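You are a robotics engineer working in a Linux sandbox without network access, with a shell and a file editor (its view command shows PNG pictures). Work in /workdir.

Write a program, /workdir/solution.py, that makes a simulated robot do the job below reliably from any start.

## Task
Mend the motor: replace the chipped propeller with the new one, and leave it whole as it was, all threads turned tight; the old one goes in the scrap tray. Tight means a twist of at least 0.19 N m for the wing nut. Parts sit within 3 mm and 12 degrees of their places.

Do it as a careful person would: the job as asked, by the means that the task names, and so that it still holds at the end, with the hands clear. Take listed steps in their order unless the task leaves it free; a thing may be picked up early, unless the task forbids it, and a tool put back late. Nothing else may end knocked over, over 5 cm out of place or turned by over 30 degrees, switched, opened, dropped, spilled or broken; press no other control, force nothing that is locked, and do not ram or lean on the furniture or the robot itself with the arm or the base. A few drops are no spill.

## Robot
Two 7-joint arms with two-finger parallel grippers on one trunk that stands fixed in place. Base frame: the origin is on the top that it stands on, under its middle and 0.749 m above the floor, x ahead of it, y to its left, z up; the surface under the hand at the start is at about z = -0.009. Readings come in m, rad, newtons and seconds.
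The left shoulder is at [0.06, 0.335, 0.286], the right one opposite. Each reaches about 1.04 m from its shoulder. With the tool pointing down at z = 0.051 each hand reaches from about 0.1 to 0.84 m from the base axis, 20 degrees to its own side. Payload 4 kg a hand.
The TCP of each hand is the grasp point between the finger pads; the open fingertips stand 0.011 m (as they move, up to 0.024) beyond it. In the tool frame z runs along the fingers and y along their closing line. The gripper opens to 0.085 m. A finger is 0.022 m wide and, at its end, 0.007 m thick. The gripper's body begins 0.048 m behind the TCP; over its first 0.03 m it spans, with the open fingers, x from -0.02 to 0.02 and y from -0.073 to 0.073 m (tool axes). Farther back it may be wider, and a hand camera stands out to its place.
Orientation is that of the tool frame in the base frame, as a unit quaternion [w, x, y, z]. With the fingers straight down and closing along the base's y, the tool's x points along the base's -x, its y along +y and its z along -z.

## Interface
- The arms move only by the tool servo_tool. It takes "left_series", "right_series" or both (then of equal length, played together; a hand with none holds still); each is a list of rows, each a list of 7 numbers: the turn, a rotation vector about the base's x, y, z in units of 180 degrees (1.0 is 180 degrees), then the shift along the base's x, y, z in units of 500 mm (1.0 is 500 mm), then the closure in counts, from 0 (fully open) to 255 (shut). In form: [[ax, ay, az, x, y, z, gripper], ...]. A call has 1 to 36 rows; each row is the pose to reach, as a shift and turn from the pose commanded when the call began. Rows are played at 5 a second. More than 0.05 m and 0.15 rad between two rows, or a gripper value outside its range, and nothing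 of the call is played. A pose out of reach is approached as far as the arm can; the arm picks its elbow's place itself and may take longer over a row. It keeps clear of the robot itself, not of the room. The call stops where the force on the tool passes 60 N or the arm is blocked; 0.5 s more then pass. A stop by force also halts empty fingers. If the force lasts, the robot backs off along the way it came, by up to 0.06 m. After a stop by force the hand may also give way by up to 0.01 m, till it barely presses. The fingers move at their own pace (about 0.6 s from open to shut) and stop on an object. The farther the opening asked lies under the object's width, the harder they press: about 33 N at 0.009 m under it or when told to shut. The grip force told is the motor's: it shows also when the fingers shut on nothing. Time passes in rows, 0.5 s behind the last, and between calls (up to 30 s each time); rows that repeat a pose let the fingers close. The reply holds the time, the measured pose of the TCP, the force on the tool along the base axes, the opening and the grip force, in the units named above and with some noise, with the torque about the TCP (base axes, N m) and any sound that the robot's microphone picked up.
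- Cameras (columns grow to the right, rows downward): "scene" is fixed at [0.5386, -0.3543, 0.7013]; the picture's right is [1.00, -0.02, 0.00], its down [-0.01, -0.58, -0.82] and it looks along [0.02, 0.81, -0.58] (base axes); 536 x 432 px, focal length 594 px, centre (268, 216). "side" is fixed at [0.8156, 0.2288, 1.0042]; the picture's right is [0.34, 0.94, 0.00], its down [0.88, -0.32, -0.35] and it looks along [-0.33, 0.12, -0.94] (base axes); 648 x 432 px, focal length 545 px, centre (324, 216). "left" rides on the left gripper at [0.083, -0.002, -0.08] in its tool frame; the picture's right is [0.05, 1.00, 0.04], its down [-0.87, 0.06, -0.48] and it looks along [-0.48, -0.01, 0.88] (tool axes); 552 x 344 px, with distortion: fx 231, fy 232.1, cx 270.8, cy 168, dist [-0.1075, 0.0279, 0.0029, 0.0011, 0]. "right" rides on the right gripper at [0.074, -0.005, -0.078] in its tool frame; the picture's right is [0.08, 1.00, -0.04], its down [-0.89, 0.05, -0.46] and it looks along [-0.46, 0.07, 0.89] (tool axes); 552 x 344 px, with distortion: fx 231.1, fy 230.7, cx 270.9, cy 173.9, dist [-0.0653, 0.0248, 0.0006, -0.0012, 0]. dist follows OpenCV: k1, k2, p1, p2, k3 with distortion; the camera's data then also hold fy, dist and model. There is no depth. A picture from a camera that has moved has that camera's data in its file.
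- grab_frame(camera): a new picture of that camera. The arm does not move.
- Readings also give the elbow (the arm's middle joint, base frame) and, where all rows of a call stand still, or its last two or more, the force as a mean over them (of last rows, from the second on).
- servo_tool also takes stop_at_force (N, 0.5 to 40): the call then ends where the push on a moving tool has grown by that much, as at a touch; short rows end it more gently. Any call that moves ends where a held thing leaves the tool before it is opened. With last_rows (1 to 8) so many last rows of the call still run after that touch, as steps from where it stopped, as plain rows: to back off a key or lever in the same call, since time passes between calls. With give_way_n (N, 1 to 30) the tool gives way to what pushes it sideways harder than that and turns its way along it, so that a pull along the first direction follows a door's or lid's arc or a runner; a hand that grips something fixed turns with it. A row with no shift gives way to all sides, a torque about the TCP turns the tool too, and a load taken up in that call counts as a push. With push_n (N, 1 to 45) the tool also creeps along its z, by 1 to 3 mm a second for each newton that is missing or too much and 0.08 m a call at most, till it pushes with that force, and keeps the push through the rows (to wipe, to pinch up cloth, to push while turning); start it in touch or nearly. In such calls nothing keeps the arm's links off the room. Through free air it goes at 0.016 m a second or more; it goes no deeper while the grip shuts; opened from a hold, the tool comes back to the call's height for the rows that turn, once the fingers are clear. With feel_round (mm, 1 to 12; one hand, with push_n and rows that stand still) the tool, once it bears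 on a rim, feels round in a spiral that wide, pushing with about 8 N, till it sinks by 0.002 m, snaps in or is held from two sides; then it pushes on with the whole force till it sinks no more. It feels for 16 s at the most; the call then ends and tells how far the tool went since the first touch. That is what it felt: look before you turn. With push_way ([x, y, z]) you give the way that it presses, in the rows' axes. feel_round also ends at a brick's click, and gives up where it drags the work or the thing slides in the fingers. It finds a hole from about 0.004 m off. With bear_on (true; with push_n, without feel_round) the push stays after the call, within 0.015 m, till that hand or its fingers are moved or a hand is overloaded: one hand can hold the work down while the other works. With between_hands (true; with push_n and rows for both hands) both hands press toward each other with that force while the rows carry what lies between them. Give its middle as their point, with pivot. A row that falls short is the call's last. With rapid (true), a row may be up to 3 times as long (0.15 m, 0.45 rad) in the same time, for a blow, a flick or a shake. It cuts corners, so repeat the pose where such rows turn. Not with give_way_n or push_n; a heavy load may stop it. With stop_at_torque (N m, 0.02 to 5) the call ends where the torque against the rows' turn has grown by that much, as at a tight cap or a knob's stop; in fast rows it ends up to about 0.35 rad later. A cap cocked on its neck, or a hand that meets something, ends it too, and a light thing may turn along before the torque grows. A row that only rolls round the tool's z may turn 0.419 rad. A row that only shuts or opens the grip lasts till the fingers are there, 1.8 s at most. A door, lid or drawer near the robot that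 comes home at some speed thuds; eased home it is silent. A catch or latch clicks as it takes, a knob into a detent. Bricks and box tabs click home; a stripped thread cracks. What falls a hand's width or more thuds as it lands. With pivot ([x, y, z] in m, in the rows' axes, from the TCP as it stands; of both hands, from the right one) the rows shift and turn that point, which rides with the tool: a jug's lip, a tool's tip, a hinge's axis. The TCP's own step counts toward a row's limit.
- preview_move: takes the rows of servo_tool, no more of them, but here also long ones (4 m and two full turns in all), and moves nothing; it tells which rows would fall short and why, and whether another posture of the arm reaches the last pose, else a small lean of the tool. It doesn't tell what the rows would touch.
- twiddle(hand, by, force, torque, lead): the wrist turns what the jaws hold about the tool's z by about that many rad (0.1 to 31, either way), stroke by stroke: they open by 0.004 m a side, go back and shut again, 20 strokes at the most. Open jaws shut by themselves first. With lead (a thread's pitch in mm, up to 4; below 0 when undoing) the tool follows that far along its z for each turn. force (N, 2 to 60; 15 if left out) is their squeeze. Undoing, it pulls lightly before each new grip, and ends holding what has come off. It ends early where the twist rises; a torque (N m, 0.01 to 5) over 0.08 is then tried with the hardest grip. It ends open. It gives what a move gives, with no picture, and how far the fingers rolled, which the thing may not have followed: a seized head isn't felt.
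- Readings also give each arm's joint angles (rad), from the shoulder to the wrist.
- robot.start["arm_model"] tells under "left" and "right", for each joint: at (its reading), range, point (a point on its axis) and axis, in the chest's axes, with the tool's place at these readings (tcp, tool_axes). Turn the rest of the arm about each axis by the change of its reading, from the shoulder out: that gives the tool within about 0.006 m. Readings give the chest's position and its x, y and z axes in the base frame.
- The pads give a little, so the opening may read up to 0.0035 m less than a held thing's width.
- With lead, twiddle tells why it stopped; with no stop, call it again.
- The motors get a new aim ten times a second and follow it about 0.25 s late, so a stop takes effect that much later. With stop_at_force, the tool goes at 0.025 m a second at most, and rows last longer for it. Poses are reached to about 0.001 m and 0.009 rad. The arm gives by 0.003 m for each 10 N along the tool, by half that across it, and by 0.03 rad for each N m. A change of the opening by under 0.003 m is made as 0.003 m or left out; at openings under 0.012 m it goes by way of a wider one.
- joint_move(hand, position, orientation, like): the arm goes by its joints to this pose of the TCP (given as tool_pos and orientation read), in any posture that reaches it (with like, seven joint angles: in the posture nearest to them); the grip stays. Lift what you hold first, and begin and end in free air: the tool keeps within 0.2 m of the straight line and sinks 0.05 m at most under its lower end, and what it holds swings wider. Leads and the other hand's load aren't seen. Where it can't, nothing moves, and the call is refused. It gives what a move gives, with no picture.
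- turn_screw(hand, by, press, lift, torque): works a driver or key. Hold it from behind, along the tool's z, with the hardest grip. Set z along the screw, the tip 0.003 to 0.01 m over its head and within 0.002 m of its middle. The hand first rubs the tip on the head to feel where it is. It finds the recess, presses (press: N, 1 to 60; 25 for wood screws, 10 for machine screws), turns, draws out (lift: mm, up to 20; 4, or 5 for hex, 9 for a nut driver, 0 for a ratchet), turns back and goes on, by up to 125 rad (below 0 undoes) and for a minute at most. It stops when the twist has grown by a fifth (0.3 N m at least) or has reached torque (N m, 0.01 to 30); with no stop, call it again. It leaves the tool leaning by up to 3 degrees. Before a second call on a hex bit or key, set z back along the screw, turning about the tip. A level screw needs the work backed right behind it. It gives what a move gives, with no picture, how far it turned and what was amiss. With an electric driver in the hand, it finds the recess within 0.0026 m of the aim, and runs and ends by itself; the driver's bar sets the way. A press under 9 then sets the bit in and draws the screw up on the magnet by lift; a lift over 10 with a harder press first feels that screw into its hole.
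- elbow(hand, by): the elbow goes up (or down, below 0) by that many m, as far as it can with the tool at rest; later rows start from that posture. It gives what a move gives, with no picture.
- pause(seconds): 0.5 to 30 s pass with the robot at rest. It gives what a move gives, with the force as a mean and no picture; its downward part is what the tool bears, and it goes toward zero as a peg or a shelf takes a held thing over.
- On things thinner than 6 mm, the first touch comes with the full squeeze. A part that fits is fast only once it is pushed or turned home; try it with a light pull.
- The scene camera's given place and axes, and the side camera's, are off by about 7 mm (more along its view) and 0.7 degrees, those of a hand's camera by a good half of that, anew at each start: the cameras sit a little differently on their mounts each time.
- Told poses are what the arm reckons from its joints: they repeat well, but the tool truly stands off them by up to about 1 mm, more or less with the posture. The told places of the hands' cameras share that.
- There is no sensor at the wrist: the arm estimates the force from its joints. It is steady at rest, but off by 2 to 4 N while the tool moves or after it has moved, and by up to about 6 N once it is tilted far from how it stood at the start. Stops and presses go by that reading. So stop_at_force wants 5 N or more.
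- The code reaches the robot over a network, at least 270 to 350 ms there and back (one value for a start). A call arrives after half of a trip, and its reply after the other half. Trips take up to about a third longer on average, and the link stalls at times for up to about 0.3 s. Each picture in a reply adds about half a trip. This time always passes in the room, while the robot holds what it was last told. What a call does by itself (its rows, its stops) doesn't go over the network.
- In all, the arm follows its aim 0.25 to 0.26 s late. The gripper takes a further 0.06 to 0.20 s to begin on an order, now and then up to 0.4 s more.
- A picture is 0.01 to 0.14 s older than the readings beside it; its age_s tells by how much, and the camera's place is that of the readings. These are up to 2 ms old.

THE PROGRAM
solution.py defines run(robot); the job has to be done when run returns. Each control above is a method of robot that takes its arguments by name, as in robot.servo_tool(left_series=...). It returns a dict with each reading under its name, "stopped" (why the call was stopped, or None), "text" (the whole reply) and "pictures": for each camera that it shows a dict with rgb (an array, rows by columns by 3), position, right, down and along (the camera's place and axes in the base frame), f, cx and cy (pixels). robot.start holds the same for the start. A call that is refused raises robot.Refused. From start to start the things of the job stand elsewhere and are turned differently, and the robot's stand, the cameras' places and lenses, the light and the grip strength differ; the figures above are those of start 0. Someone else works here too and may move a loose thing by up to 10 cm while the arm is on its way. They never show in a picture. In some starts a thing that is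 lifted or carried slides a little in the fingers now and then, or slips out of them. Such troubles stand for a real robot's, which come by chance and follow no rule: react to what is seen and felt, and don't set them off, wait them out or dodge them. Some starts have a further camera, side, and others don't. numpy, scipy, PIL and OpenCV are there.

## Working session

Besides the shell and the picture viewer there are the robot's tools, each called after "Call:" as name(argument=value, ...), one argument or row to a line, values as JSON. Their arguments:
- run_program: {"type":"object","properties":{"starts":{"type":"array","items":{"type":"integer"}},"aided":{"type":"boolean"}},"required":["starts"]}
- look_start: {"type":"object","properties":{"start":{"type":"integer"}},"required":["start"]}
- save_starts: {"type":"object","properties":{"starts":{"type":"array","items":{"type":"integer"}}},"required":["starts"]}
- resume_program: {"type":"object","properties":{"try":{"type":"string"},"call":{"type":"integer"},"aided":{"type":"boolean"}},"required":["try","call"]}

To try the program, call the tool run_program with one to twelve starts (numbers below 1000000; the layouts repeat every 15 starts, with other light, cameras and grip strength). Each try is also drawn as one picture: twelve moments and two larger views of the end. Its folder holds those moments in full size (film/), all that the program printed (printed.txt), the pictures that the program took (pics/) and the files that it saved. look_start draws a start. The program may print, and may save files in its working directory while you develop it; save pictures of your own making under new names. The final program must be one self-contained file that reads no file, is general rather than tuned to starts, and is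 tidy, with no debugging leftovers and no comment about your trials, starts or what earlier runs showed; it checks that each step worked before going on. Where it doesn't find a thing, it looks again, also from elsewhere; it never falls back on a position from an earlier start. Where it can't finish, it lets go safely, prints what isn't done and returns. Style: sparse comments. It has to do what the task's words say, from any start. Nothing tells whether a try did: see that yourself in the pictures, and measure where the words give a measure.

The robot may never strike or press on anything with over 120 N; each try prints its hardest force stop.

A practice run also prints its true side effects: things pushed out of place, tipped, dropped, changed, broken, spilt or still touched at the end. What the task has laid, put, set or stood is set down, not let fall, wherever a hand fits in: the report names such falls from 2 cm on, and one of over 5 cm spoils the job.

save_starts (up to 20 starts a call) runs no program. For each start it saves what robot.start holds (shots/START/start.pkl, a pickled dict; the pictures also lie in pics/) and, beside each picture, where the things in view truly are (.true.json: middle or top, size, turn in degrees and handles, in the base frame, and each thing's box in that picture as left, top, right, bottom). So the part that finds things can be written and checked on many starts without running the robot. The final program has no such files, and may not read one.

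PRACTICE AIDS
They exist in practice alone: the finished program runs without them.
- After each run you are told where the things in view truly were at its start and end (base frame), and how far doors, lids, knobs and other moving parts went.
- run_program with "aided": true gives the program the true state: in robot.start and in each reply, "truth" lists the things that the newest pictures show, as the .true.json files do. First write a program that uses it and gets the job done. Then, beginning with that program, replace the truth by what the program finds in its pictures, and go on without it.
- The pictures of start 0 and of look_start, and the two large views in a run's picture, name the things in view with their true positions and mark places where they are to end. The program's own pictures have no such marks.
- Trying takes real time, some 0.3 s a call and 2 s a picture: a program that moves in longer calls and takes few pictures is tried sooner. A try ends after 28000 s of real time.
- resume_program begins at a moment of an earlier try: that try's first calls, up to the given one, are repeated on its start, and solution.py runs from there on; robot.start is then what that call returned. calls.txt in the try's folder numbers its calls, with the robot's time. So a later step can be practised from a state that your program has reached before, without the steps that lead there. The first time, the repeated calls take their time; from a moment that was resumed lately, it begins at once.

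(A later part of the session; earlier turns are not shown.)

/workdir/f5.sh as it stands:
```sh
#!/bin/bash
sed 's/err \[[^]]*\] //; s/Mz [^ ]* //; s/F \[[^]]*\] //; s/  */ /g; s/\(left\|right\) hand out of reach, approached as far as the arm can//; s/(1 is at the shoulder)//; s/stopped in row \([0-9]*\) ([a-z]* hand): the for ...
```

Call:
run_program(
  starts=[450,451,452,453,454,455,456,457,458,459,460,461],
  aided=true,
)

```text
start 450: the program ran to its end; ended at 588 s after 286 calls; force stops 0; side effects: none; picture: runs/085_start450/film.png
truly, at the start (base frame, m): new propeller middle [0.381, 0.322, 0.008], turned -70.0 degrees; zinc anode washer middle [0.505, 0.412, 0.099], turned 46.0 degrees; wing nut middle [0.505, 0.412, 0.114], turned 46.0 degrees; chipped propeller middle [0.505, 0.412, 0.078], turned 46.0 degrees; scrap tray top [0.649, 0.559, -0.006], turned 54.0 degrees; leaflet middle [0.399, 0.677, 0.123], turned 47.0 degrees
truly, at the end (base frame, m): new propeller middle [0.504, 0.411, 0.078], turned 46.0 degrees; zinc anode washer middle [0.504, 0.412, 0.099], turned 45.0 degrees; wing nut middle [0.505, 0.412, 0.114], turned -135.0 degrees; chipped propeller middle [0.648, 0.557, 0.012], turned -36.0 degrees; scrap tray top [0.649, 0.559, -0.006], turned 54.0 degrees; scrap tray middle [0.649, 0.559, 0.002], turned 54.0 degrees; leaflet middle [0.399, 0.677, 0.123], turned 47.0 degrees
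The wing nut stands against a twist of 0.75 N m.
The propeller is replaced and the wing nut is tight.

start 451: the program ran to its end; ended at 830 s after 394 calls; force stops 0; side effects: none; picture: runs/085_start451/film.png
truly, at the start (base frame, m): new propeller middle [0.288, 0.158, 0.009], turned -179.0 degrees; zinc anode washer middle [0.444, 0.307, 0.1], turned 44.0 degrees; wing nut middle [0.444, 0.307, 0.117], turned -48.0 degrees; chipped propeller middle [0.444, 0.307, 0.079], turned 44.0 degrees; scrap tray top [0.601, 0.43, -0.005], turned 26.0 degrees; leaflet middle [0.257, 0.589, 0.124], turned 49.0 degrees; scrap tray middle [0.601, 0.43, 0.003], turned 26.0 degrees
truly, at the end (base frame, m): new propeller middle [0.445, 0.307, 0.079], turned -136.0 degrees; zinc anode washer middle [0.445, 0.307, 0.1], turned 139.0 degrees; wing nut middle [0.444, 0.307, 0.116], turned -137.0 degrees; chipped propeller middle [0.602, 0.43, 0.013], turned -64.0 degrees; scrap tray top [0.601, 0.43, -0.005], turned 26.0 degrees; scrap tray middle [0.601, 0.43, 0.003], turned 26.0 degrees; leaflet middle [0.257, 0.589, 0.124], turned 49.0 degrees
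The chipped propeller is not where it should be; looking for it.
The new propeller is not where it should be; looking for it.
The washer is not where it should be; looking for it.
The washer is not where it should be; looking for it.
The wing nut stands against a twist of 0.70 N m.
The propeller is replaced and the wing nut is tight.

start 452: the program ran to its end; ended at 527 s after 255 calls; force stops 0; side effects: none; picture: runs/085_start452/film.png
truly, at the start (base frame, m): new propeller middle [0.257, 0.358, 0.008], turned 137.0 degrees; zinc anode washer middle [0.467, 0.462, 0.1], turned 50.0 degrees; wing nut middle [0.467, 0.462, 0.118], turned -19.0 degrees; chipped propeller middle [0.467, 0.462, 0.078], turned 50.0 degrees; scrap tray top [0.575, 0.6, -0.005], turned 31.0 degrees; leaflet middle [0.225, 0.701, 0.124], turned 56.0 degrees
truly, at the end (base frame, m): new propeller middle [0.467, 0.462, 0.078], turned -130.0 degrees; zinc anode washer middle [0.467, 0.462, 0.1], turned 160.0 degrees; wing nut middle [0.467, 0.462, 0.115], turned -131.0 degrees; chipped propeller middle [0.572, 0.603, 0.012], turned 121.0 degrees; scrap tray top [0.575, 0.6, -0.005], turned 31.0 degrees; scrap tray middle [0.575, 0.6, 0.002], turned 31.0 degrees; leaflet middle [0.225, 0.701, 0.124], turned 56.0 degrees
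The wing nut stands against a twist of 0.50 N m.
The propeller is replaced and the wing nut is tight.

start 453: the program ran to its end; ended at 614 s after 293 calls; force stops 0; side effects: none; picture: runs/085_start453/film.png
truly, at the start (base frame, m): new propeller middle [0.281, 0.29, 0.011], turned -41.0 degrees; zinc anode washer middle [0.5, 0.37, 0.103], turned 44.0 degrees; wing nut middle [0.5, 0.37, 0.118], turned 44.0 degrees; chipped propeller middle [0.5, 0.37, 0.081], turned 44.0 degrees; scrap tray top [0.621, 0.512, -0.002], turned 33.0 degrees; leaflet middle [0.36, 0.656, 0.127], turned 31.0 degrees
truly, at the end (base frame, m): new propeller middle [0.501, 0.369, 0.081], turned 44.0 degrees; zinc anode washer middle [0.5, 0.369, 0.103], turned 100.0 degrees; wing nut middle [0.5, 0.37, 0.118], turned -137.0 degrees; chipped propeller middle [0.622, 0.511, 0.015], turned 123.0 degrees; scrap tray top [0.622, 0.512, -0.002], turned 33.0 degrees; scrap tray middle [0.622, 0.512, 0.005], turned 33.0 degrees; leaflet middle [0.36, 0.656, 0.127], turned 31.0 degrees
The new propeller is not where it should be; looking for it.
The wing nut stands against a twist of 0.52 N m.
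The propeller is replaced and the wing nut is tight.

start 454: the program ran to its end; ended at 635 s after 302 calls; force stops 0; side effects: none; picture: runs/085_start454/film.png
truly, at the start (base frame, m): new propeller middle [0.478, 0.155, 0.01], turned -42.0 degrees; zinc anode washer middle [0.532, 0.378, 0.101], turned 43.0 degrees; wing nut middle [0.532, 0.378, 0.117], turned -139.0 degrees; chipped propeller middle [0.532, 0.378, 0.08], turned 43.0 degrees; scrap tray top [0.667, 0.496, -0.004], turned 50.0 degrees; leaflet middle [0.369, 0.677, 0.126], turned 45.0 degrees
truly, at the end (base frame, m): new propeller middle [0.532, 0.378, 0.08], turned 44.0 degrees; zinc anode washer middle [0.531, 0.378, 0.101], turned 43.0 degrees; wing nut middle [0.532, 0.378, 0.117], turned -138.0 degrees; chipped propeller middle [0.667, 0.495, 0.014], turned -40.0 degrees; scrap tray top [0.667, 0.496, -0.004], turned 50.0 degrees; scrap tray middle [0.667, 0.496, 0.004], turned 50.0 degrees; leaflet middle [0.369, 0.677, 0.126], turned 45.0 degrees
The washer is not where it should be; looking for it.
The wing nut stands against a twist of 0.78 N m.
The propeller is replaced and the wing nut is tight.

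start 455: the program ran to its end; ended at 566 s after 284 calls; force stops 0; side effects: none; picture: runs/085_start455/film.png
truly, at the start (base frame, m): new propeller middle [0.423, 0.225, 0.012], turned -171.0 degrees; zinc anode washer middle [0.467, 0.446, 0.104], turned 52.0 degrees; wing nut middle [0.467, 0.446, 0.119], turned 52.0 degrees; chipped propeller middle [0.467, 0.446, 0.082], turned 52.0 degrees; scrap tray top [0.595, 0.594, -0.001], turned 60.0 degrees; leaflet middle [0.231, 0.627, 0.128], turned 38.0 degrees
truly, at the end (base frame, m): new propeller middle [0.467, 0.447, 0.082], turned -128.0 degrees; zinc anode washer middle [0.468, 0.447, 0.104], turned 47.0 degrees; wing nut middle [0.467, 0.446, 0.119], turned -130.0 degrees; chipped propeller middle [0.595, 0.594, 0.016], turned -30.0 degrees; scrap tray top [0.595, 0.594, -0.001], turned 60.0 degrees; scrap tray middle [0.595, 0.594, 0.006], turned 60.0 degrees; leaflet middle [0.231, 0.627, 0.128], turned 38.0 degrees
The wing nut stands against a twist of 0.67 N m.
The propeller is replaced and the wing nut is tight.

start 456: the program ran to its end; ended at 551 s after 272 calls; force stops 0; side effects: none; picture: runs/085_start456/film.png
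truly, at the start (base frame, m): new propeller middle [0.244, -0.323, 0.016], turned 113.0 degrees; zinc anode washer middle [0.209, -0.601, 0.108], turned -88.0 degrees; wing nut middle [0.209, -0.601, 0.126], turned -119.0 degrees; chipped propeller middle [0.209, -0.601, 0.086], turned -88.0 degrees; scrap tray top [0.214, -0.81, 0.002], turned -96.0 degrees; yellow plug middle [0.396, -0.124, 0.007], turned -134.0 degrees; scrap tray middle [0.214, -0.81, 0.01], turned -96.0 degrees
truly, at the end (base frame, m): new propeller middle [0.209, -0.601, 0.086], turned 92.0 degrees; zinc anode washer middle [0.209, -0.602, 0.108], turned -161.0 degrees; wing nut middle [0.209, -0.601, 0.123], turned -89.0 degrees; chipped propeller middle [0.217, -0.81, 0.02], turned -7.0 degrees; scrap tray top [0.214, -0.81, 0.002], turned -96.0 degrees; scrap tray middle [0.214, -0.81, 0.01], turned -96.0 degrees; leaflet middle [0.487, -0.519, 0.132], turned -95.0 degrees
The wing nut stands against a twist of 0.79 N m.
The propeller is replaced and the wing nut is tight.

start 457: the program ran to its end; ended at 677 s after 328 calls; force stops 0; side effects: tp old was dropped, not set down; picture: runs/085_start457/film.png
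truly, at the start (base frame, m): new propeller middle [0.492, 0.188, 0.012], turned -152.0 degrees; zinc anode washer middle [0.468, 0.384, 0.104], turned 47.0 degrees; wing nut middle [0.468, 0.384, 0.119], turned 47.0 degrees; chipped propeller middle [0.468, 0.384, 0.082], turned 47.0 degrees; scrap tray top [0.585, 0.554, -0.001], turned 60.0 degrees; leaflet middle [0.315, 0.633, 0.128], turned 57.0 degrees; yellow plug middle [0.071, 0.143, 0.003], turned 106.0 degrees
truly, at the end (base frame, m): new propeller middle [0.467, 0.385, 0.082], turned -133.0 degrees; zinc anode washer middle [0.467, 0.384, 0.104], turned 23.0 degrees; wing nut middle [0.468, 0.384, 0.119], turned -134.0 degrees; chipped propeller middle [0.585, 0.554, 0.016], turned -30.0 degrees; scrap tray top [0.585, 0.554, -0.001], turned 60.0 degrees; scrap tray middle [0.585, 0.554, 0.006], turned 60.0 degrees; leaflet middle [0.315, 0.633, 0.128], turned 57.0 degrees
The chipped propeller is not where it should be; looking for it.
The wing nut stands against a twist of 0.69 N m.
The propeller is replaced and the wing nut is tight.

start 458: the program ran to its end; ended at 550 s after 265 calls; force stops 0; side effects: none; picture: runs/085_start458/film.png
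truly, at the start (base frame, m): new propeller middle [0.339, 0.211, 0.009], turned 15.0 degrees; zinc anode washer middle [0.498, 0.416, 0.1], turned 48.0 degrees; wing nut middle [0.498, 0.416, 0.118], turned -72.0 degrees; chipped propeller middle [0.498, 0.416, 0.079], turned 48.0 degrees; scrap tray top [0.606, 0.558, -0.005], turned 53.0 degrees; leaflet middle [0.209, 0.585, 0.124], turned 54.0 degrees; scrap tray middle [0.606, 0.558, 0.003], turned 53.0 degrees
truly, at the end (base frame, m): new propeller middle [0.498, 0.415, 0.079], turned 47.0 degrees; zinc anode washer middle [0.499, 0.415, 0.1], turned 78.0 degrees; wing nut middle [0.498, 0.416, 0.115], turned -133.0 degrees; chipped propeller middle [0.606, 0.557, 0.013], turned -37.0 degrees; scrap tray top [0.606, 0.558, -0.005], turned 53.0 degrees; scrap tray middle [0.606, 0.558, 0.003], turned 53.0 degrees
The wing nut stands against a twist of 0.65 N m.
The propeller is replaced and the wing nut is tight.

start 459: the program ran to its end; ended at 541 s after 266 calls; force stops 0; side effects: none; picture: runs/085_start459/film.png
truly, at the start (base frame, m): new propeller middle [0.247, 0.198, 0.012], turned 92.0 degrees; zinc anode washer middle [0.437, 0.33, 0.104], turned 47.0 degrees; wing nut middle [0.437, 0.33, 0.121], turned 86.0 degrees; chipped propeller middle [0.437, 0.33, 0.082], turned 47.0 degrees; scrap tray top [0.554, 0.49, -0.001], turned 31.0 degrees; leaflet middle [0.228, 0.601, 0.128], turned 30.0 degrees
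truly, at the end (base frame, m): new propeller middle [0.437, 0.33, 0.082], turned -133.0 degrees; zinc anode washer middle [0.437, 0.33, 0.104], turned 68.0 degrees; wing nut middle [0.437, 0.33, 0.119], turned -148.0 degrees; chipped propeller middle [0.553, 0.493, 0.016], turned 121.0 degrees; scrap tray top [0.554, 0.49, -0.001], turned 31.0 degrees; scrap tray middle [0.554, 0.49, 0.006], turned 31.0 degrees; leaflet middle [0.228, 0.601, 0.128], turned 30.0 degrees
The wing nut stands against a twist of 0.67 N m.
The propeller is replaced and the wing nut is tight.

start 460: the program ran to its end; ended at 618 s after 297 calls; force stops 0; side effects: none; picture: runs/085_start460/film.png
truly, at the start (base frame, m): new propeller middle [0.252, 0.343, 0.007], turned -7.0 degrees; zinc anode washer middle [0.484, 0.414, 0.099], turned 49.0 degrees; wing nut middle [0.484, 0.414, 0.114], turned 49.0 degrees; chipped propeller middle [0.484, 0.414, 0.077], turned 49.0 degrees; scrap tray top [0.604, 0.547, -0.006], turned 43.0 degrees; leaflet middle [0.36, 0.69, 0.123], turned 52.0 degrees; scrap tray middle [0.604, 0.547, 0.001], turned 43.0 degrees
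truly, at the end (base frame, m): new propeller middle [0.483, 0.414, 0.077], turned 49.0 degrees; zinc anode washer middle [0.484, 0.414, 0.099], turned 124.0 degrees; wing nut middle [0.484, 0.414, 0.114], turned -132.0 degrees; chipped propeller middle [0.603, 0.548, 0.011], turned -46.0 degrees; scrap tray top [0.604, 0.547, -0.006], turned 43.0 degrees; scrap tray middle [0.604, 0.547, 0.001], turned 43.0 degrees; leaflet middle [0.36, 0.69, 0.123], turned 52.0 degrees
The wing nut is not where it should be; looking for it.
The wing nut stands against a twist of 0.59 N m.
The propeller is replaced and the wing nut is tight.

start 461: the program ran to its end; ended at 660 s after 281 calls; force stops 0; side effects: none; picture: runs/085_start461/film.png
truly, at the start (base frame, m): new propeller middle [0.158, -0.123, 0.015], turned 176.0 degrees; zinc anode washer middle [0.23, -0.372, 0.107], turned -84.0 degrees; wing nut middle [0.23, -0.372, 0.122], turned -84.0 degrees; chipped propeller middle [0.23, -0.372, 0.085], turned -84.0 degrees; scrap tray top [0.275, -0.565, 0.002], turned -93.0 degrees; leaflet middle [0.516, -0.246, 0.131], turned -80.0 degrees; scrap tray middle [0.275, -0.565, 0.009], turned -93.0 degrees; yellow plug middle [0.367, 0.099, 0.006], turned -104.0 degrees
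truly, at the end (base frame, m): new propeller middle [0.23, -0.372, 0.085], turned 96.0 degrees; zinc anode washer middle [0.23, -0.373, 0.107], turned -79.0 degrees; wing nut middle [0.23, -0.372, 0.122], turned -85.0 degrees; chipped propeller middle [0.279, -0.565, 0.019], turned -3.0 degrees; scrap tray top [0.275, -0.565, 0.002], turned -93.0 degrees; scrap tray middle [0.275, -0.565, 0.009], turned -93.0 degrees; leaflet middle [0.516, -0.246, 0.131], turned -80.0 degrees
The wing nut stands against a twist of 0.70 N m.
The propeller is replaced and the wing nut is tight.
```

Call:
run_program(
  starts=[462,463,464,465,466,467,468,469,470,471,472,473],
  aided=true,
)

```text
start 462: the program ran to its end; ended at 525 s after 244 calls; force stops 0; side effects: none; picture: runs/086_start462/film.png
truly, at the start (base frame, m): new propeller middle [0.289, 0.248, 0.011], turned -62.0 degrees; zinc anode washer middle [0.429, 0.416, 0.103], turned 51.0 degrees; wing nut middle [0.429, 0.416, 0.12], turned -42.0 degrees; chipped propeller middle [0.429, 0.416, 0.081], turned 51.0 degrees; scrap tray top [0.548, 0.584, -0.003], turned 38.0 degrees; scrap tray middle [0.548, 0.584, 0.005], turned 38.0 degrees; leaflet middle [0.175, 0.644, 0.127], turned 49.0 degrees
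truly, at the end (base frame, m): new propeller middle [0.43, 0.417, 0.081], turned 50.0 degrees; zinc anode washer middle [0.43, 0.417, 0.103], turned 19.0 degrees; wing nut middle [0.429, 0.416, 0.118], turned -131.0 degrees; chipped propeller middle [0.549, 0.584, 0.015], turned 128.0 degrees; scrap tray top [0.548, 0.584, -0.003], turned 38.0 degrees; scrap tray middle [0.548, 0.584, 0.005], turned 38.0 degrees; leaflet middle [0.175, 0.644, 0.127], turned 49.0 degrees
The wing nut stands against a twist of 0.56 N m.
The propeller is replaced and the wing nut is tight.

start 463: the program ran to its end; ended at 552 s after 279 calls; force stops 0; side effects: none; picture: runs/086_start463/film.png
truly, at the start (base frame, m): new propeller middle [0.35, 0.271, 0.008], turned -32.0 degrees; zinc anode washer middle [0.512, 0.374, 0.1], turned 45.0 degrees; wing nut middle [0.512, 0.374, 0.115], turned 45.0 degrees; chipped propeller middle [0.512, 0.374, 0.078], turned 45.0 degrees; scrap tray top [0.64, 0.497, -0.005], turned 52.0 degrees; leaflet middle [0.309, 0.563, 0.124], turned 50.0 degrees; scrap tray middle [0.64, 0.497, 0.002], turned 52.0 degrees
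truly, at the end (base frame, m): new propeller middle [0.513, 0.374, 0.078], turned 45.0 degrees; zinc anode washer middle [0.512, 0.375, 0.1], turned 81.0 degrees; wing nut middle [0.512, 0.374, 0.115], turned -137.0 degrees; chipped propeller middle [0.64, 0.496, 0.012], turned -38.0 degrees; scrap tray top [0.64, 0.497, -0.005], turned 52.0 degrees; scrap tray middle [0.64, 0.497, 0.002], turned 52.0 degrees; leaflet middle [0.309, 0.563, 0.124], turned 50.0 degrees
The wing nut stands against a twist of 0.62 N m.
The propeller is replaced and the wing nut is tight.

start 464: the program ran to its end; ended at 611 s after 300 calls; force stops 0; side effects: none; picture: runs/086_start464/film.png
truly, at the start (base frame, m): new propeller middle [0.305, 0.239, 0.01], turned 150.0 degrees; zinc anode washer middle [0.524, 0.398, 0.101], turned 44.0 degrees; wing nut middle [0.524, 0.398, 0.117], turned 44.0 degrees; chipped propeller middle [0.524, 0.398, 0.08], turned 44.0 degrees; scrap tray top [0.664, 0.549, -0.004], turned 52.0 degrees; leaflet middle [0.288, 0.587, 0.125], turned 35.0 degrees; yellow plug middle [0.059, 0.207, 0.001], turned 65.0 degrees
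truly, at the end (base frame, m): new propeller middle [0.524, 0.398, 0.08], turned -136.0 degrees; zinc anode washer middle [0.523, 0.398, 0.101], turned 45.0 degrees; wing nut middle [0.524, 0.398, 0.117], turned -137.0 degrees; chipped propeller middle [0.663, 0.548, 0.014], turned -37.0 degrees; scrap tray top [0.664, 0.549, -0.004], turned 52.0 degrees; scrap tray middle [0.664, 0.549, 0.004], turned 52.0 degrees; leaflet middle [0.288, 0.587, 0.125], turned 35.0 degrees
The washer is not where it should be; looking for it.
The wing nut stands against a twist of 0.77 N m.
The propeller is replaced and the wing nut is tight.

start 465: the program ran to its end; ended at 529 s after 238 calls; force stops 0; side effects: none; picture: runs/086_start465/film.png
truly, at the start (base frame, m): new propeller middle [0.381, 0.322, 0.008], turned -70.0 degrees; zinc anode washer middle [0.505, 0.412, 0.099], turned 46.0 degrees; wing nut middle [0.505, 0.412, 0.114], turned 46.0 degrees; chipped propeller middle [0.505, 0.412, 0.078], turned 46.0 degrees; scrap tray top [0.649, 0.559, -0.006], turned 54.0 degrees; leaflet middle [0.399, 0.677, 0.123], turned 47.0 degrees
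truly, at the end (base frame, m): new propeller middle [0.38, 0.023, 0.017], turned 13.0 degrees; zinc anode washer middle [0.609, 0.287, -0.005], turned 90.0 degrees; wing nut middle [0.523, 0.243, 0.001], turned 95.0 degrees; chipped propeller middle [0.65, 0.558, 0.012], turned -36.0 degrees; scrap tray top [0.649, 0.559, -0.006], turned 54.0 degrees
The chipped propeller is not where it should be; looking for it.
The new propeller is not where it should be; looking for it.
The new propeller is not where it should be; looking for it.
Stopped: the new propeller is nowhere in sight. Not done: fit the new propeller, fit the washer, screw the wing nut tight, check the scrap tray.

start 466: the program ran to its end; ended at 593 s after 288 calls; force stops 0; side effects: none; picture: runs/086_start466/film.png
truly, at the start (base frame, m): new propeller middle [0.288, 0.158, 0.009], turned -179.0 degrees; zinc anode washer middle [0.444, 0.307, 0.1], turned 44.0 degrees; wing nut middle [0.444, 0.307, 0.117], turned -48.0 degrees; chipped propeller middle [0.444, 0.307, 0.079], turned 44.0 degrees; scrap tray top [0.601, 0.43, -0.005], turned 26.0 degrees; leaflet middle [0.257, 0.589, 0.124], turned 49.0 degrees; scrap tray middle [0.601, 0.43, 0.003], turned 26.0 degrees
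truly, at the end (base frame, m): new propeller middle [0.444, 0.308, 0.079], turned -136.0 degrees; zinc anode washer middle [0.444, 0.307, 0.1], turned 76.0 degrees; wing nut middle [0.444, 0.307, 0.116], turned -138.0 degrees; chipped propeller middle [0.599, 0.429, 0.013], turned -64.0 degrees; scrap tray top [0.601, 0.43, -0.005], turned 26.0 degrees; scrap tray middle [0.601, 0.43, 0.003], turned 26.0 degrees; leaflet middle [0.257, 0.589, 0.124], turned 49.0 degrees
The wing nut stands against a twist of 0.53 N m.
The propeller is replaced and the wing nut is tight.

start 467: the program ran to its end; ended at 527 s after 248 calls; force stops 0; side effects: none; picture: runs/086_start467/film.png
truly, at the start (base frame, m): new propeller middle [0.257, 0.358, 0.008], turned 137.0 degrees; zinc anode washer middle [0.467, 0.462, 0.1], turned 50.0 degrees; wing nut middle [0.467, 0.462, 0.118], turned -19.0 degrees; chipped propeller middle [0.467, 0.462, 0.078], turned 50.0 degrees; scrap tray top [0.575, 0.6, -0.005], turned 31.0 degrees; leaflet middle [0.225, 0.701, 0.124], turned 56.0 degrees; scrap tray middle [0.575, 0.6, 0.002], turned 31.0 degrees
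truly, at the end (base frame, m): new propeller middle [0.467, 0.461, 0.078], turned -130.0 degrees; zinc anode washer middle [0.467, 0.462, 0.1], turned 46.0 degrees; wing nut middle [0.467, 0.462, 0.115], turned -132.0 degrees; chipped propeller middle [0.573, 0.603, 0.012], turned 121.0 degrees; scrap tray top [0.575, 0.6, -0.005], turned 31.0 degrees; scrap tray middle [0.575, 0.6, 0.002], turned 31.0 degrees; leaflet middle [0.225, 0.701, 0.124], turned 56.0 degrees
The wing nut stands against a twist of 0.72 N m.
The propeller is replaced and the wing nut is tight.

start 468: the program ran to its end; ended at 635 s after 299 calls; force stops 0; side effects: none; picture: runs/086_start468/film.png
truly, at the start (base frame, m): new propeller middle [0.281, 0.29, 0.011], turned -41.0 degrees; zinc anode washer middle [0.5, 0.37, 0.103], turned 44.0 degrees; wing nut middle [0.5, 0.37, 0.118], turned 44.0 degrees; chipped propeller middle [0.5, 0.37, 0.081], turned 44.0 degrees; scrap tray top [0.621, 0.512, -0.002], turned 33.0 degrees; leaflet middle [0.36, 0.656, 0.127], turned 31.0 degrees; scrap tray middle [0.621, 0.512, 0.005], turned 33.0 degrees; yellow plug middle [0.066, 0.166, 0.002], turned 86.0 degrees
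truly, at the end (base frame, m): new propeller middle [0.5, 0.37, 0.081], turned 44.0 degrees; zinc anode washer middle [0.5, 0.371, 0.103], turned 30.0 degrees; wing nut middle [0.5, 0.37, 0.118], turned -137.0 degrees; chipped propeller middle [0.621, 0.511, 0.015], turned -57.0 degrees; scrap tray top [0.622, 0.512, -0.002], turned 33.0 degrees; scrap tray middle [0.622, 0.512, 0.005], turned 33.0 degrees; leaflet middle [0.36, 0.656, 0.127], turned 31.0 degrees
The wing nut is not where it should be; looking for it.
The wing nut stands against a twist of 0.55 N m.
The propeller is replaced and the wing nut is tight.

start 469: the program ran to its end; ended at 572 s after 278 calls; force stops 0; side effects: none; picture: runs/086_start469/film.png
truly, at the start (base frame, m): new propeller middle [0.478, 0.155, 0.01], turned -42.0 degrees; zinc anode washer middle [0.532, 0.378, 0.101], turned 43.0 degrees; wing nut middle [0.532, 0.378, 0.117], turned -139.0 degrees; chipped propeller middle [0.532, 0.378, 0.08], turned 43.0 degrees; scrap tray top [0.667, 0.496, -0.004], turned 50.0 degrees; leaflet middle [0.369, 0.677, 0.126], turned 45.0 degrees; scrap tray middle [0.667, 0.496, 0.004], turned 50.0 degrees; yellow plug middle [0.111, 0.157, 0.001], turned 62.0 degrees
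truly, at the end (base frame, m): new propeller middle [0.532, 0.378, 0.08], turned 44.0 degrees; zinc anode washer middle [0.531, 0.379, 0.101], turned 52.0 degrees; wing nut middle [0.532, 0.378, 0.117], turned -138.0 degrees; chipped propeller middle [0.667, 0.494, 0.014], turned -40.0 degrees; scrap tray top [0.667, 0.496, -0.004], turned 50.0 degrees; scrap tray middle [0.667, 0.496, 0.004], turned 50.0 degrees; leaflet middle [0.369, 0.677, 0.126], turned 45.0 degrees
The wing nut stands against a twist of 0.67 N m.
The propeller is replaced and the wing nut is tight.

start 470: the program ran to its end; ended at 590 s after 286 calls; force stops 0; side effects: none; picture: runs/086_start470/film.png
truly, at the start (base frame, m): new propeller middle [0.423, 0.225, 0.012], turned -171.0 degrees; zinc anode washer middle [0.467, 0.446, 0.104], turned 52.0 degrees; wing nut middle [0.467, 0.446, 0.119], turned 52.0 degrees; chipped propeller middle [0.467, 0.446, 0.082], turned 52.0 degrees; scrap tray top [0.595, 0.593, -0.001], turned 60.0 degrees; leaflet middle [0.231, 0.627, 0.128], turned 38.0 degrees
truly, at the end (base frame, m): new propeller middle [0.468, 0.446, 0.082], turned -128.0 degrees; zinc anode washer middle [0.468, 0.446, 0.104], turned 34.0 degrees; wing nut middle [0.467, 0.446, 0.119], turned -129.0 degrees; chipped propeller middle [0.595, 0.592, 0.016], turned -30.0 degrees; scrap tray top [0.595, 0.593, -0.001], turned 60.0 degrees; scrap tray middle [0.595, 0.593, 0.006], turned 60.0 degrees; leaflet middle [0.231, 0.627, 0.128], turned 38.0 degrees
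The wing nut stands against a twist of 0.66 N m.
The propeller is replaced and the wing nut is tight.

start 471: the program ran to its end; ended at 526 s after 259 calls; force stops 0; side effects: none; picture: runs/086_start471/film.png
truly, at the start (base frame, m): new propeller middle [0.244, -0.323, 0.016], turned 113.0 degrees; zinc anode washer middle [0.209, -0.601, 0.108], turned -88.0 degrees; wing nut middle [0.209, -0.601, 0.126], turned -119.0 degrees; chipped propeller middle [0.209, -0.601, 0.086], turned -88.0 degrees; scrap tray top [0.214, -0.81, 0.002], turned -96.0 degrees; yellow plug middle [0.396, -0.124, 0.007], turned -134.0 degrees; scrap tray middle [0.214, -0.81, 0.01], turned -96.0 degrees
truly, at the end (base frame, m): new propeller middle [0.208, -0.601, 0.086], turned 91.0 degrees; zinc anode washer middle [0.209, -0.601, 0.108], turned -57.0 degrees; wing nut middle [0.209, -0.601, 0.123], turned -89.0 degrees; chipped propeller middle [0.214, -0.808, 0.02], turned -6.0 degrees; scrap tray top [0.214, -0.81, 0.002], turned -96.0 degrees; scrap tray middle [0.214, -0.81, 0.01], turned -96.0 degrees; leaflet middle [0.487, -0.519, 0.132], turned -95.0 degrees
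The wing nut stands against a twist of 0.83 N m.
The propeller is replaced and the wing nut is tight.

start 472: the program ran to its end; ended at 667 s after 332 calls; force stops 0; side effects: none; picture: runs/086_start472/film.png
truly, at the start (base frame, m): new propeller middle [0.492, 0.188, 0.012], turned -152.0 degrees; zinc anode washer middle [0.468, 0.384, 0.104], turned 47.0 degrees; wing nut middle [0.468, 0.384, 0.119], turned 47.0 degrees; chipped propeller middle [0.468, 0.384, 0.082], turned 47.0 degrees; scrap tray top [0.585, 0.554, -0.001], turned 60.0 degrees; leaflet middle [0.315, 0.633, 0.128], turned 57.0 degrees; scrap tray middle [0.585, 0.554, 0.006], turned 60.0 degrees; yellow plug middle [0.071, 0.143, 0.003], turned 106.0 degrees
truly, at the end (base frame, m): new propeller middle [0.467, 0.384, 0.082], turned -133.0 degrees; zinc anode washer middle [0.468, 0.384, 0.104], turned 44.0 degrees; wing nut middle [0.468, 0.384, 0.119], turned -134.0 degrees; chipped propeller middle [0.582, 0.556, 0.016], turned -30.0 degrees; scrap tray top [0.585, 0.554, -0.001], turned 60.0 degrees; scrap tray middle [0.585, 0.554, 0.006], turned 60.0 degrees; leaflet middle [0.315, 0.633, 0.128], turned 57.0 degrees
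The wing nut is not where it should be; looking for it.
The washer is not where it should be; looking for it.
The wing nut stands against a twist of 0.60 N m.
The propeller is replaced and the wing nut is tight.

start 473: the program ran to its end; ended at 542 s after 255 calls; force stops 0; side effects: none; picture: runs/086_start473/film.png
truly, at the start (base frame, m): new propeller middle [0.339, 0.211, 0.009], turned 15.0 degrees; zinc anode washer middle [0.499, 0.415, 0.1], turned 48.0 degrees; wing nut middle [0.499, 0.415, 0.118], turned -72.0 degrees; chipped propeller middle [0.499, 0.415, 0.079], turned 48.0 degrees; scrap tray top [0.607, 0.558, -0.005], turned 53.0 degrees; leaflet middle [0.21, 0.585, 0.124], turned 54.0 degrees; yellow plug middle [0.096, 0.184, -0.001], turned -5.0 degrees
truly, at the end (base frame, m): new propeller middle [0.498, 0.416, 0.079], turned 47.0 degrees; zinc anode washer middle [0.498, 0.415, 0.1], turned 33.0 degrees; wing nut middle [0.499, 0.415, 0.115], turned -134.0 degrees; chipped propeller middle [0.606, 0.557, 0.013], turned -37.0 degrees; scrap tray top [0.607, 0.558, -0.005], turned 53.0 degrees; scrap tray middle [0.607, 0.558, 0.003], turned 53.0 degrees
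The wing nut stands against a twist of 0.90 N m.
The propeller is replaced and the wing nut is tight.
```

```bash
cd /workdir && grep  "STATE drop" -B8 -A26 runs/085_start457/log.txt | ./f5.sh 135; echo; grep -A200 "STATE mount_new" runs/086_start465/log.txt | grep -v "\[0\. *0\. " | ./f5.sh 135 | grep -v "^again\|reach t\|eased"
```

```text
tray scrap tray #31 [0.5844 0.5562 0.0061] yaw 58.5 tilt 0.0 score 0.44 ERR [-0.6 2.2 0.1] yaw -1.5 tilt 0
 go t=313.6 p [0.5848 0.5539 0.0612] yaw 135.1 roll -1.19 lean [-0.1 0. ] open 0.0499 
regard chipped propeller #32 [0.586 0.552 0.0431] yaw -29.7 tilt 9.9 score 0.32 ERR [ 1. -2. 11.1] yaw 0.3 tilt 1
 shift [2.2 0.5 7.1] turn [ 0.8 -9.9 0. ] TIPPED
 go t=315.7 p [0.5841 0.5536 0.0566] yaw 135.1 roll -1.19 lean [-0.1 0. ] open 0.0499 
 go t=318.1 p [0.5847 0.5537 0.0453] yaw 135.0 roll -1.19 lean [-0.1 0. ] open 0.0499 TOUCH 8
 go t=320.6 p [0.5841 0.5535 0.1777] yaw 135.1 roll -1.19 lean [0. 0.] open 0.0499 
 DROPPED t=329.8 p [0.5844 0.5541 0.2154] yaw -159.4 roll -0.04 lean [-0.1 -0.2] open 0.0 stopped in row 17 (left hand): the held thing
STATE drop331 t=331.4 [-0.173 0.71 0.468 1.175 -0.312 1.321 0.258]
part_in chipped propeller #36 [0.6067 0.5119 0.0172] yaw 11.3 tilt 176.6 score 0.67 ERR [-0.3 -0.1 0.2] yaw 0.3 tilt 176
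part_in chipped propeller #36 [0. 0. 0.0121] yaw 0.0 tilt 0.0 score 0.00 ERR [-607. -512. -4.9] yaw -11.0 tilt 176
== take chipped propeller
 go t=359.3 p [0.6084 0.5095 0.1772] yaw -153.9 roll 0.14 lean [1.3 0.6] open 0.0763 
again chipped propeller #37 [0.6071 0.5119 0.0173] yaw 11.2 tilt 175.8 score 0.68 ERR [ 0.1 -0.1 0.3] yaw 0.2 tilt 176
 reach t=364.9 p [0.6084 0.5109 0.0834] yaw -153.9 roll 0.14 lean [1.3 0.6] open 0.0763 
again chipped propeller #38 [0.6072 0.5119 0.0175] yaw 11.2 tilt 175.8 score 0.62 ERR [ 0.2 -0.1 0.5] yaw 0.2 tilt 176
 reach t=368.8 p [0.6072 0.5118 0.0279] yaw -153.9 roll 0.14 lean [1.2 0.8] open 0.0763 
again chipped propeller #39 [0.6074 0.512 0.0176] yaw 11.2 tilt 176.3 score 0.58 ERR [ 0.4 -0. 0.6] yaw 0.2 tilt 176
 eased t=372.4 p [0.6075 0.5116 0.0292] yaw -153.9 roll 0.14 lean [1.2 0.8] open 0.0523 
 closed t=374.2 p [0.6075 0.5115 0.0294] yaw -153.9 roll 0.14 lean [1.2 0.8] open 0.0511 
 go t=375.6 p [0.6076 0.5115 0.0416] yaw -153.9 roll 0.14 lean [1.3 0.6] open 0.0511 
 go t=377.7 p [0.6092 0.5092 0.1371] yaw -153.9 roll 0.14 lean [1.3 0.6] open 0.0511 
== put chipped propeller
 go t=379.3 p [0.6091 0.509 0.1778] yaw -153.9 roll 0.14 lean [1.3 0.6] open 0.0511 
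 go t=382.0 p [0.584 0.5541 0.1777] yaw 164.9 roll -0.67 lean [-0.6 -2.9] open 0.0511 
tray scrap tray #40 [0.5844 0.5541 0.0061] yaw 59.7 tilt 0.0 score 0.61 ERR [-0.6 0.1 0.1] yaw -0.3 tilt 0
 go t=385.0 p [0.5836 0.554 0.062 ] yaw 164.9 roll -0.67 lean [-0.7 -3. ] open 0.0511 
regard chipped propeller #41 [0.5843 0.5536 0.0503] yaw -30.1 tilt 179.9 score 0.56 ERR [ 0.3 -0.4 0.3] yaw -0.1 tilt 180
 shift [0.2 0.3 0.8] turn [-0. -0. 0.] 
 go t=387.1 p [0.5838 0.554 0.0578] yaw 164.9 roll -0.67 lean [-0.7 -2.9] open 0.0511 
 go t=391.1 p [0.5841 0.5543 0.0283] yaw 164.9 roll -0.67 lean [-0.7 -3. ] open 0.0511 TOUCH 16
 go t=395.4 p [0.5837 0.5542 0.1773] yaw 164.9 roll -0.67 lean [-0.7 -3. ] open 0.0684 
again chipped propeller #42 [0.5845 0.5542 0.0156] yaw -30.1 tilt 180.0 score 0.68 ERR [-0.5 0.2 -0.4] yaw -0.1 tilt 180
STATE mount_new propeller t=395.4 [-0.288 0.693 0.253 1.295 -0.216 1.136 0.833]
== take new propeller

STATE mount_new propeller t=331.4 [-0.335 0.881 0.093 0.915 -0.073 1.344 1.302]
== take new propeller
 go t=336.1 p [0.3858 0.2671 0.1726] yaw 94.8 roll -1.29 lean [27. 2.2] open 0.0759 
 closed t=351.5 p [0.3824 0.3168 0.0183] yaw 94.8 roll -1.45 lean [27. 2.5] open 0.0505 
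 go t=352.9 p [0.3831 0.3115 0.0292] yaw 94.8 roll -1.43 lean [26.9 2.3] open 0.0505 
 go t=354.9 p [0.3863 0.2681 0.1135] yaw 94.8 roll -1.30 lean [26.8 2.4] open 0.0505 
== put new propeller
 go t=356.7 p [0.3869 0.2686 0.173 ] yaw 94.8 roll -1.30 lean [26.8 2.4] open 0.0505 
STATE drop363 t=363.1 [ 0.021 0.716 0.389 1.374 -0.272 1.487 0.159]
part_in new propeller #38 [0.398 0.5463 0.0134] yaw 54.2 tilt 7.3 score 0.32 ERR [ 18. 523.3 -3.6] yaw 41.2 tilt 91
part_in new propeller #41 [0.3746 0.0079 0.0089] yaw 16.2 tilt 24.5 score 0.47 ERR [ -5.4 -15.1 -8.1] yaw 3.2 tilt 91
== take new propeller
 go t=410.8 p [0.3697 0.06 0.1729] yaw -177.5 roll 0.76 lean [-24.4 -2.3] open 0.0764 
 go t=413.2 p [0.3667 0.0996 0.2596] yaw -177.5 roll 0.68 lean [-24.5 -2.4] open 0.0764 
STATE drop413 t=413.2 [ 0.38 0.101 0.054 2.018 -0.511 0.904 -0.073]
part_in new propeller #45 [0.3814 0.0186 0.01 ] yaw 3.4 tilt 162.7 score 0.25 ERR [ 1.4 -4.4 -7. ] yaw -9.6 tilt 91
part_in new propeller #48 [0.4443 0.4077 0.0194] yaw 123.8 tilt 167.0 score 0.34 ERR [ 64.3 384.7 2.4] yaw -69.2 tilt 91
part_in new propeller #51 [ 0.3765 0.0244 -0.0004] yaw -4.3 tilt 167.2 score 0.25 ERR [ -3.5 1.4 -17.4] yaw -17.3 tilt 91
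part_in new propeller #54 [0.4045 0.5408 0.017 ] yaw 45.1 tilt 170.5 score 0.31 ERR [ 24.5 517.8 -0. ] yaw 32.1 tilt 91
part_in new propeller #57 [0.4338 0.382 0.008 ] yaw 159.5 tilt 14.2 score 0.37 ERR [ 53.8 359. -9. ] yaw -33.5 tilt 91
part_in new propeller #60 [0.3808 0.0199 0.0131] yaw -0.3 tilt 168.3 score 0.38 ERR [ 0.8 -3.1 -3.9] yaw -13.3 tilt 91
```

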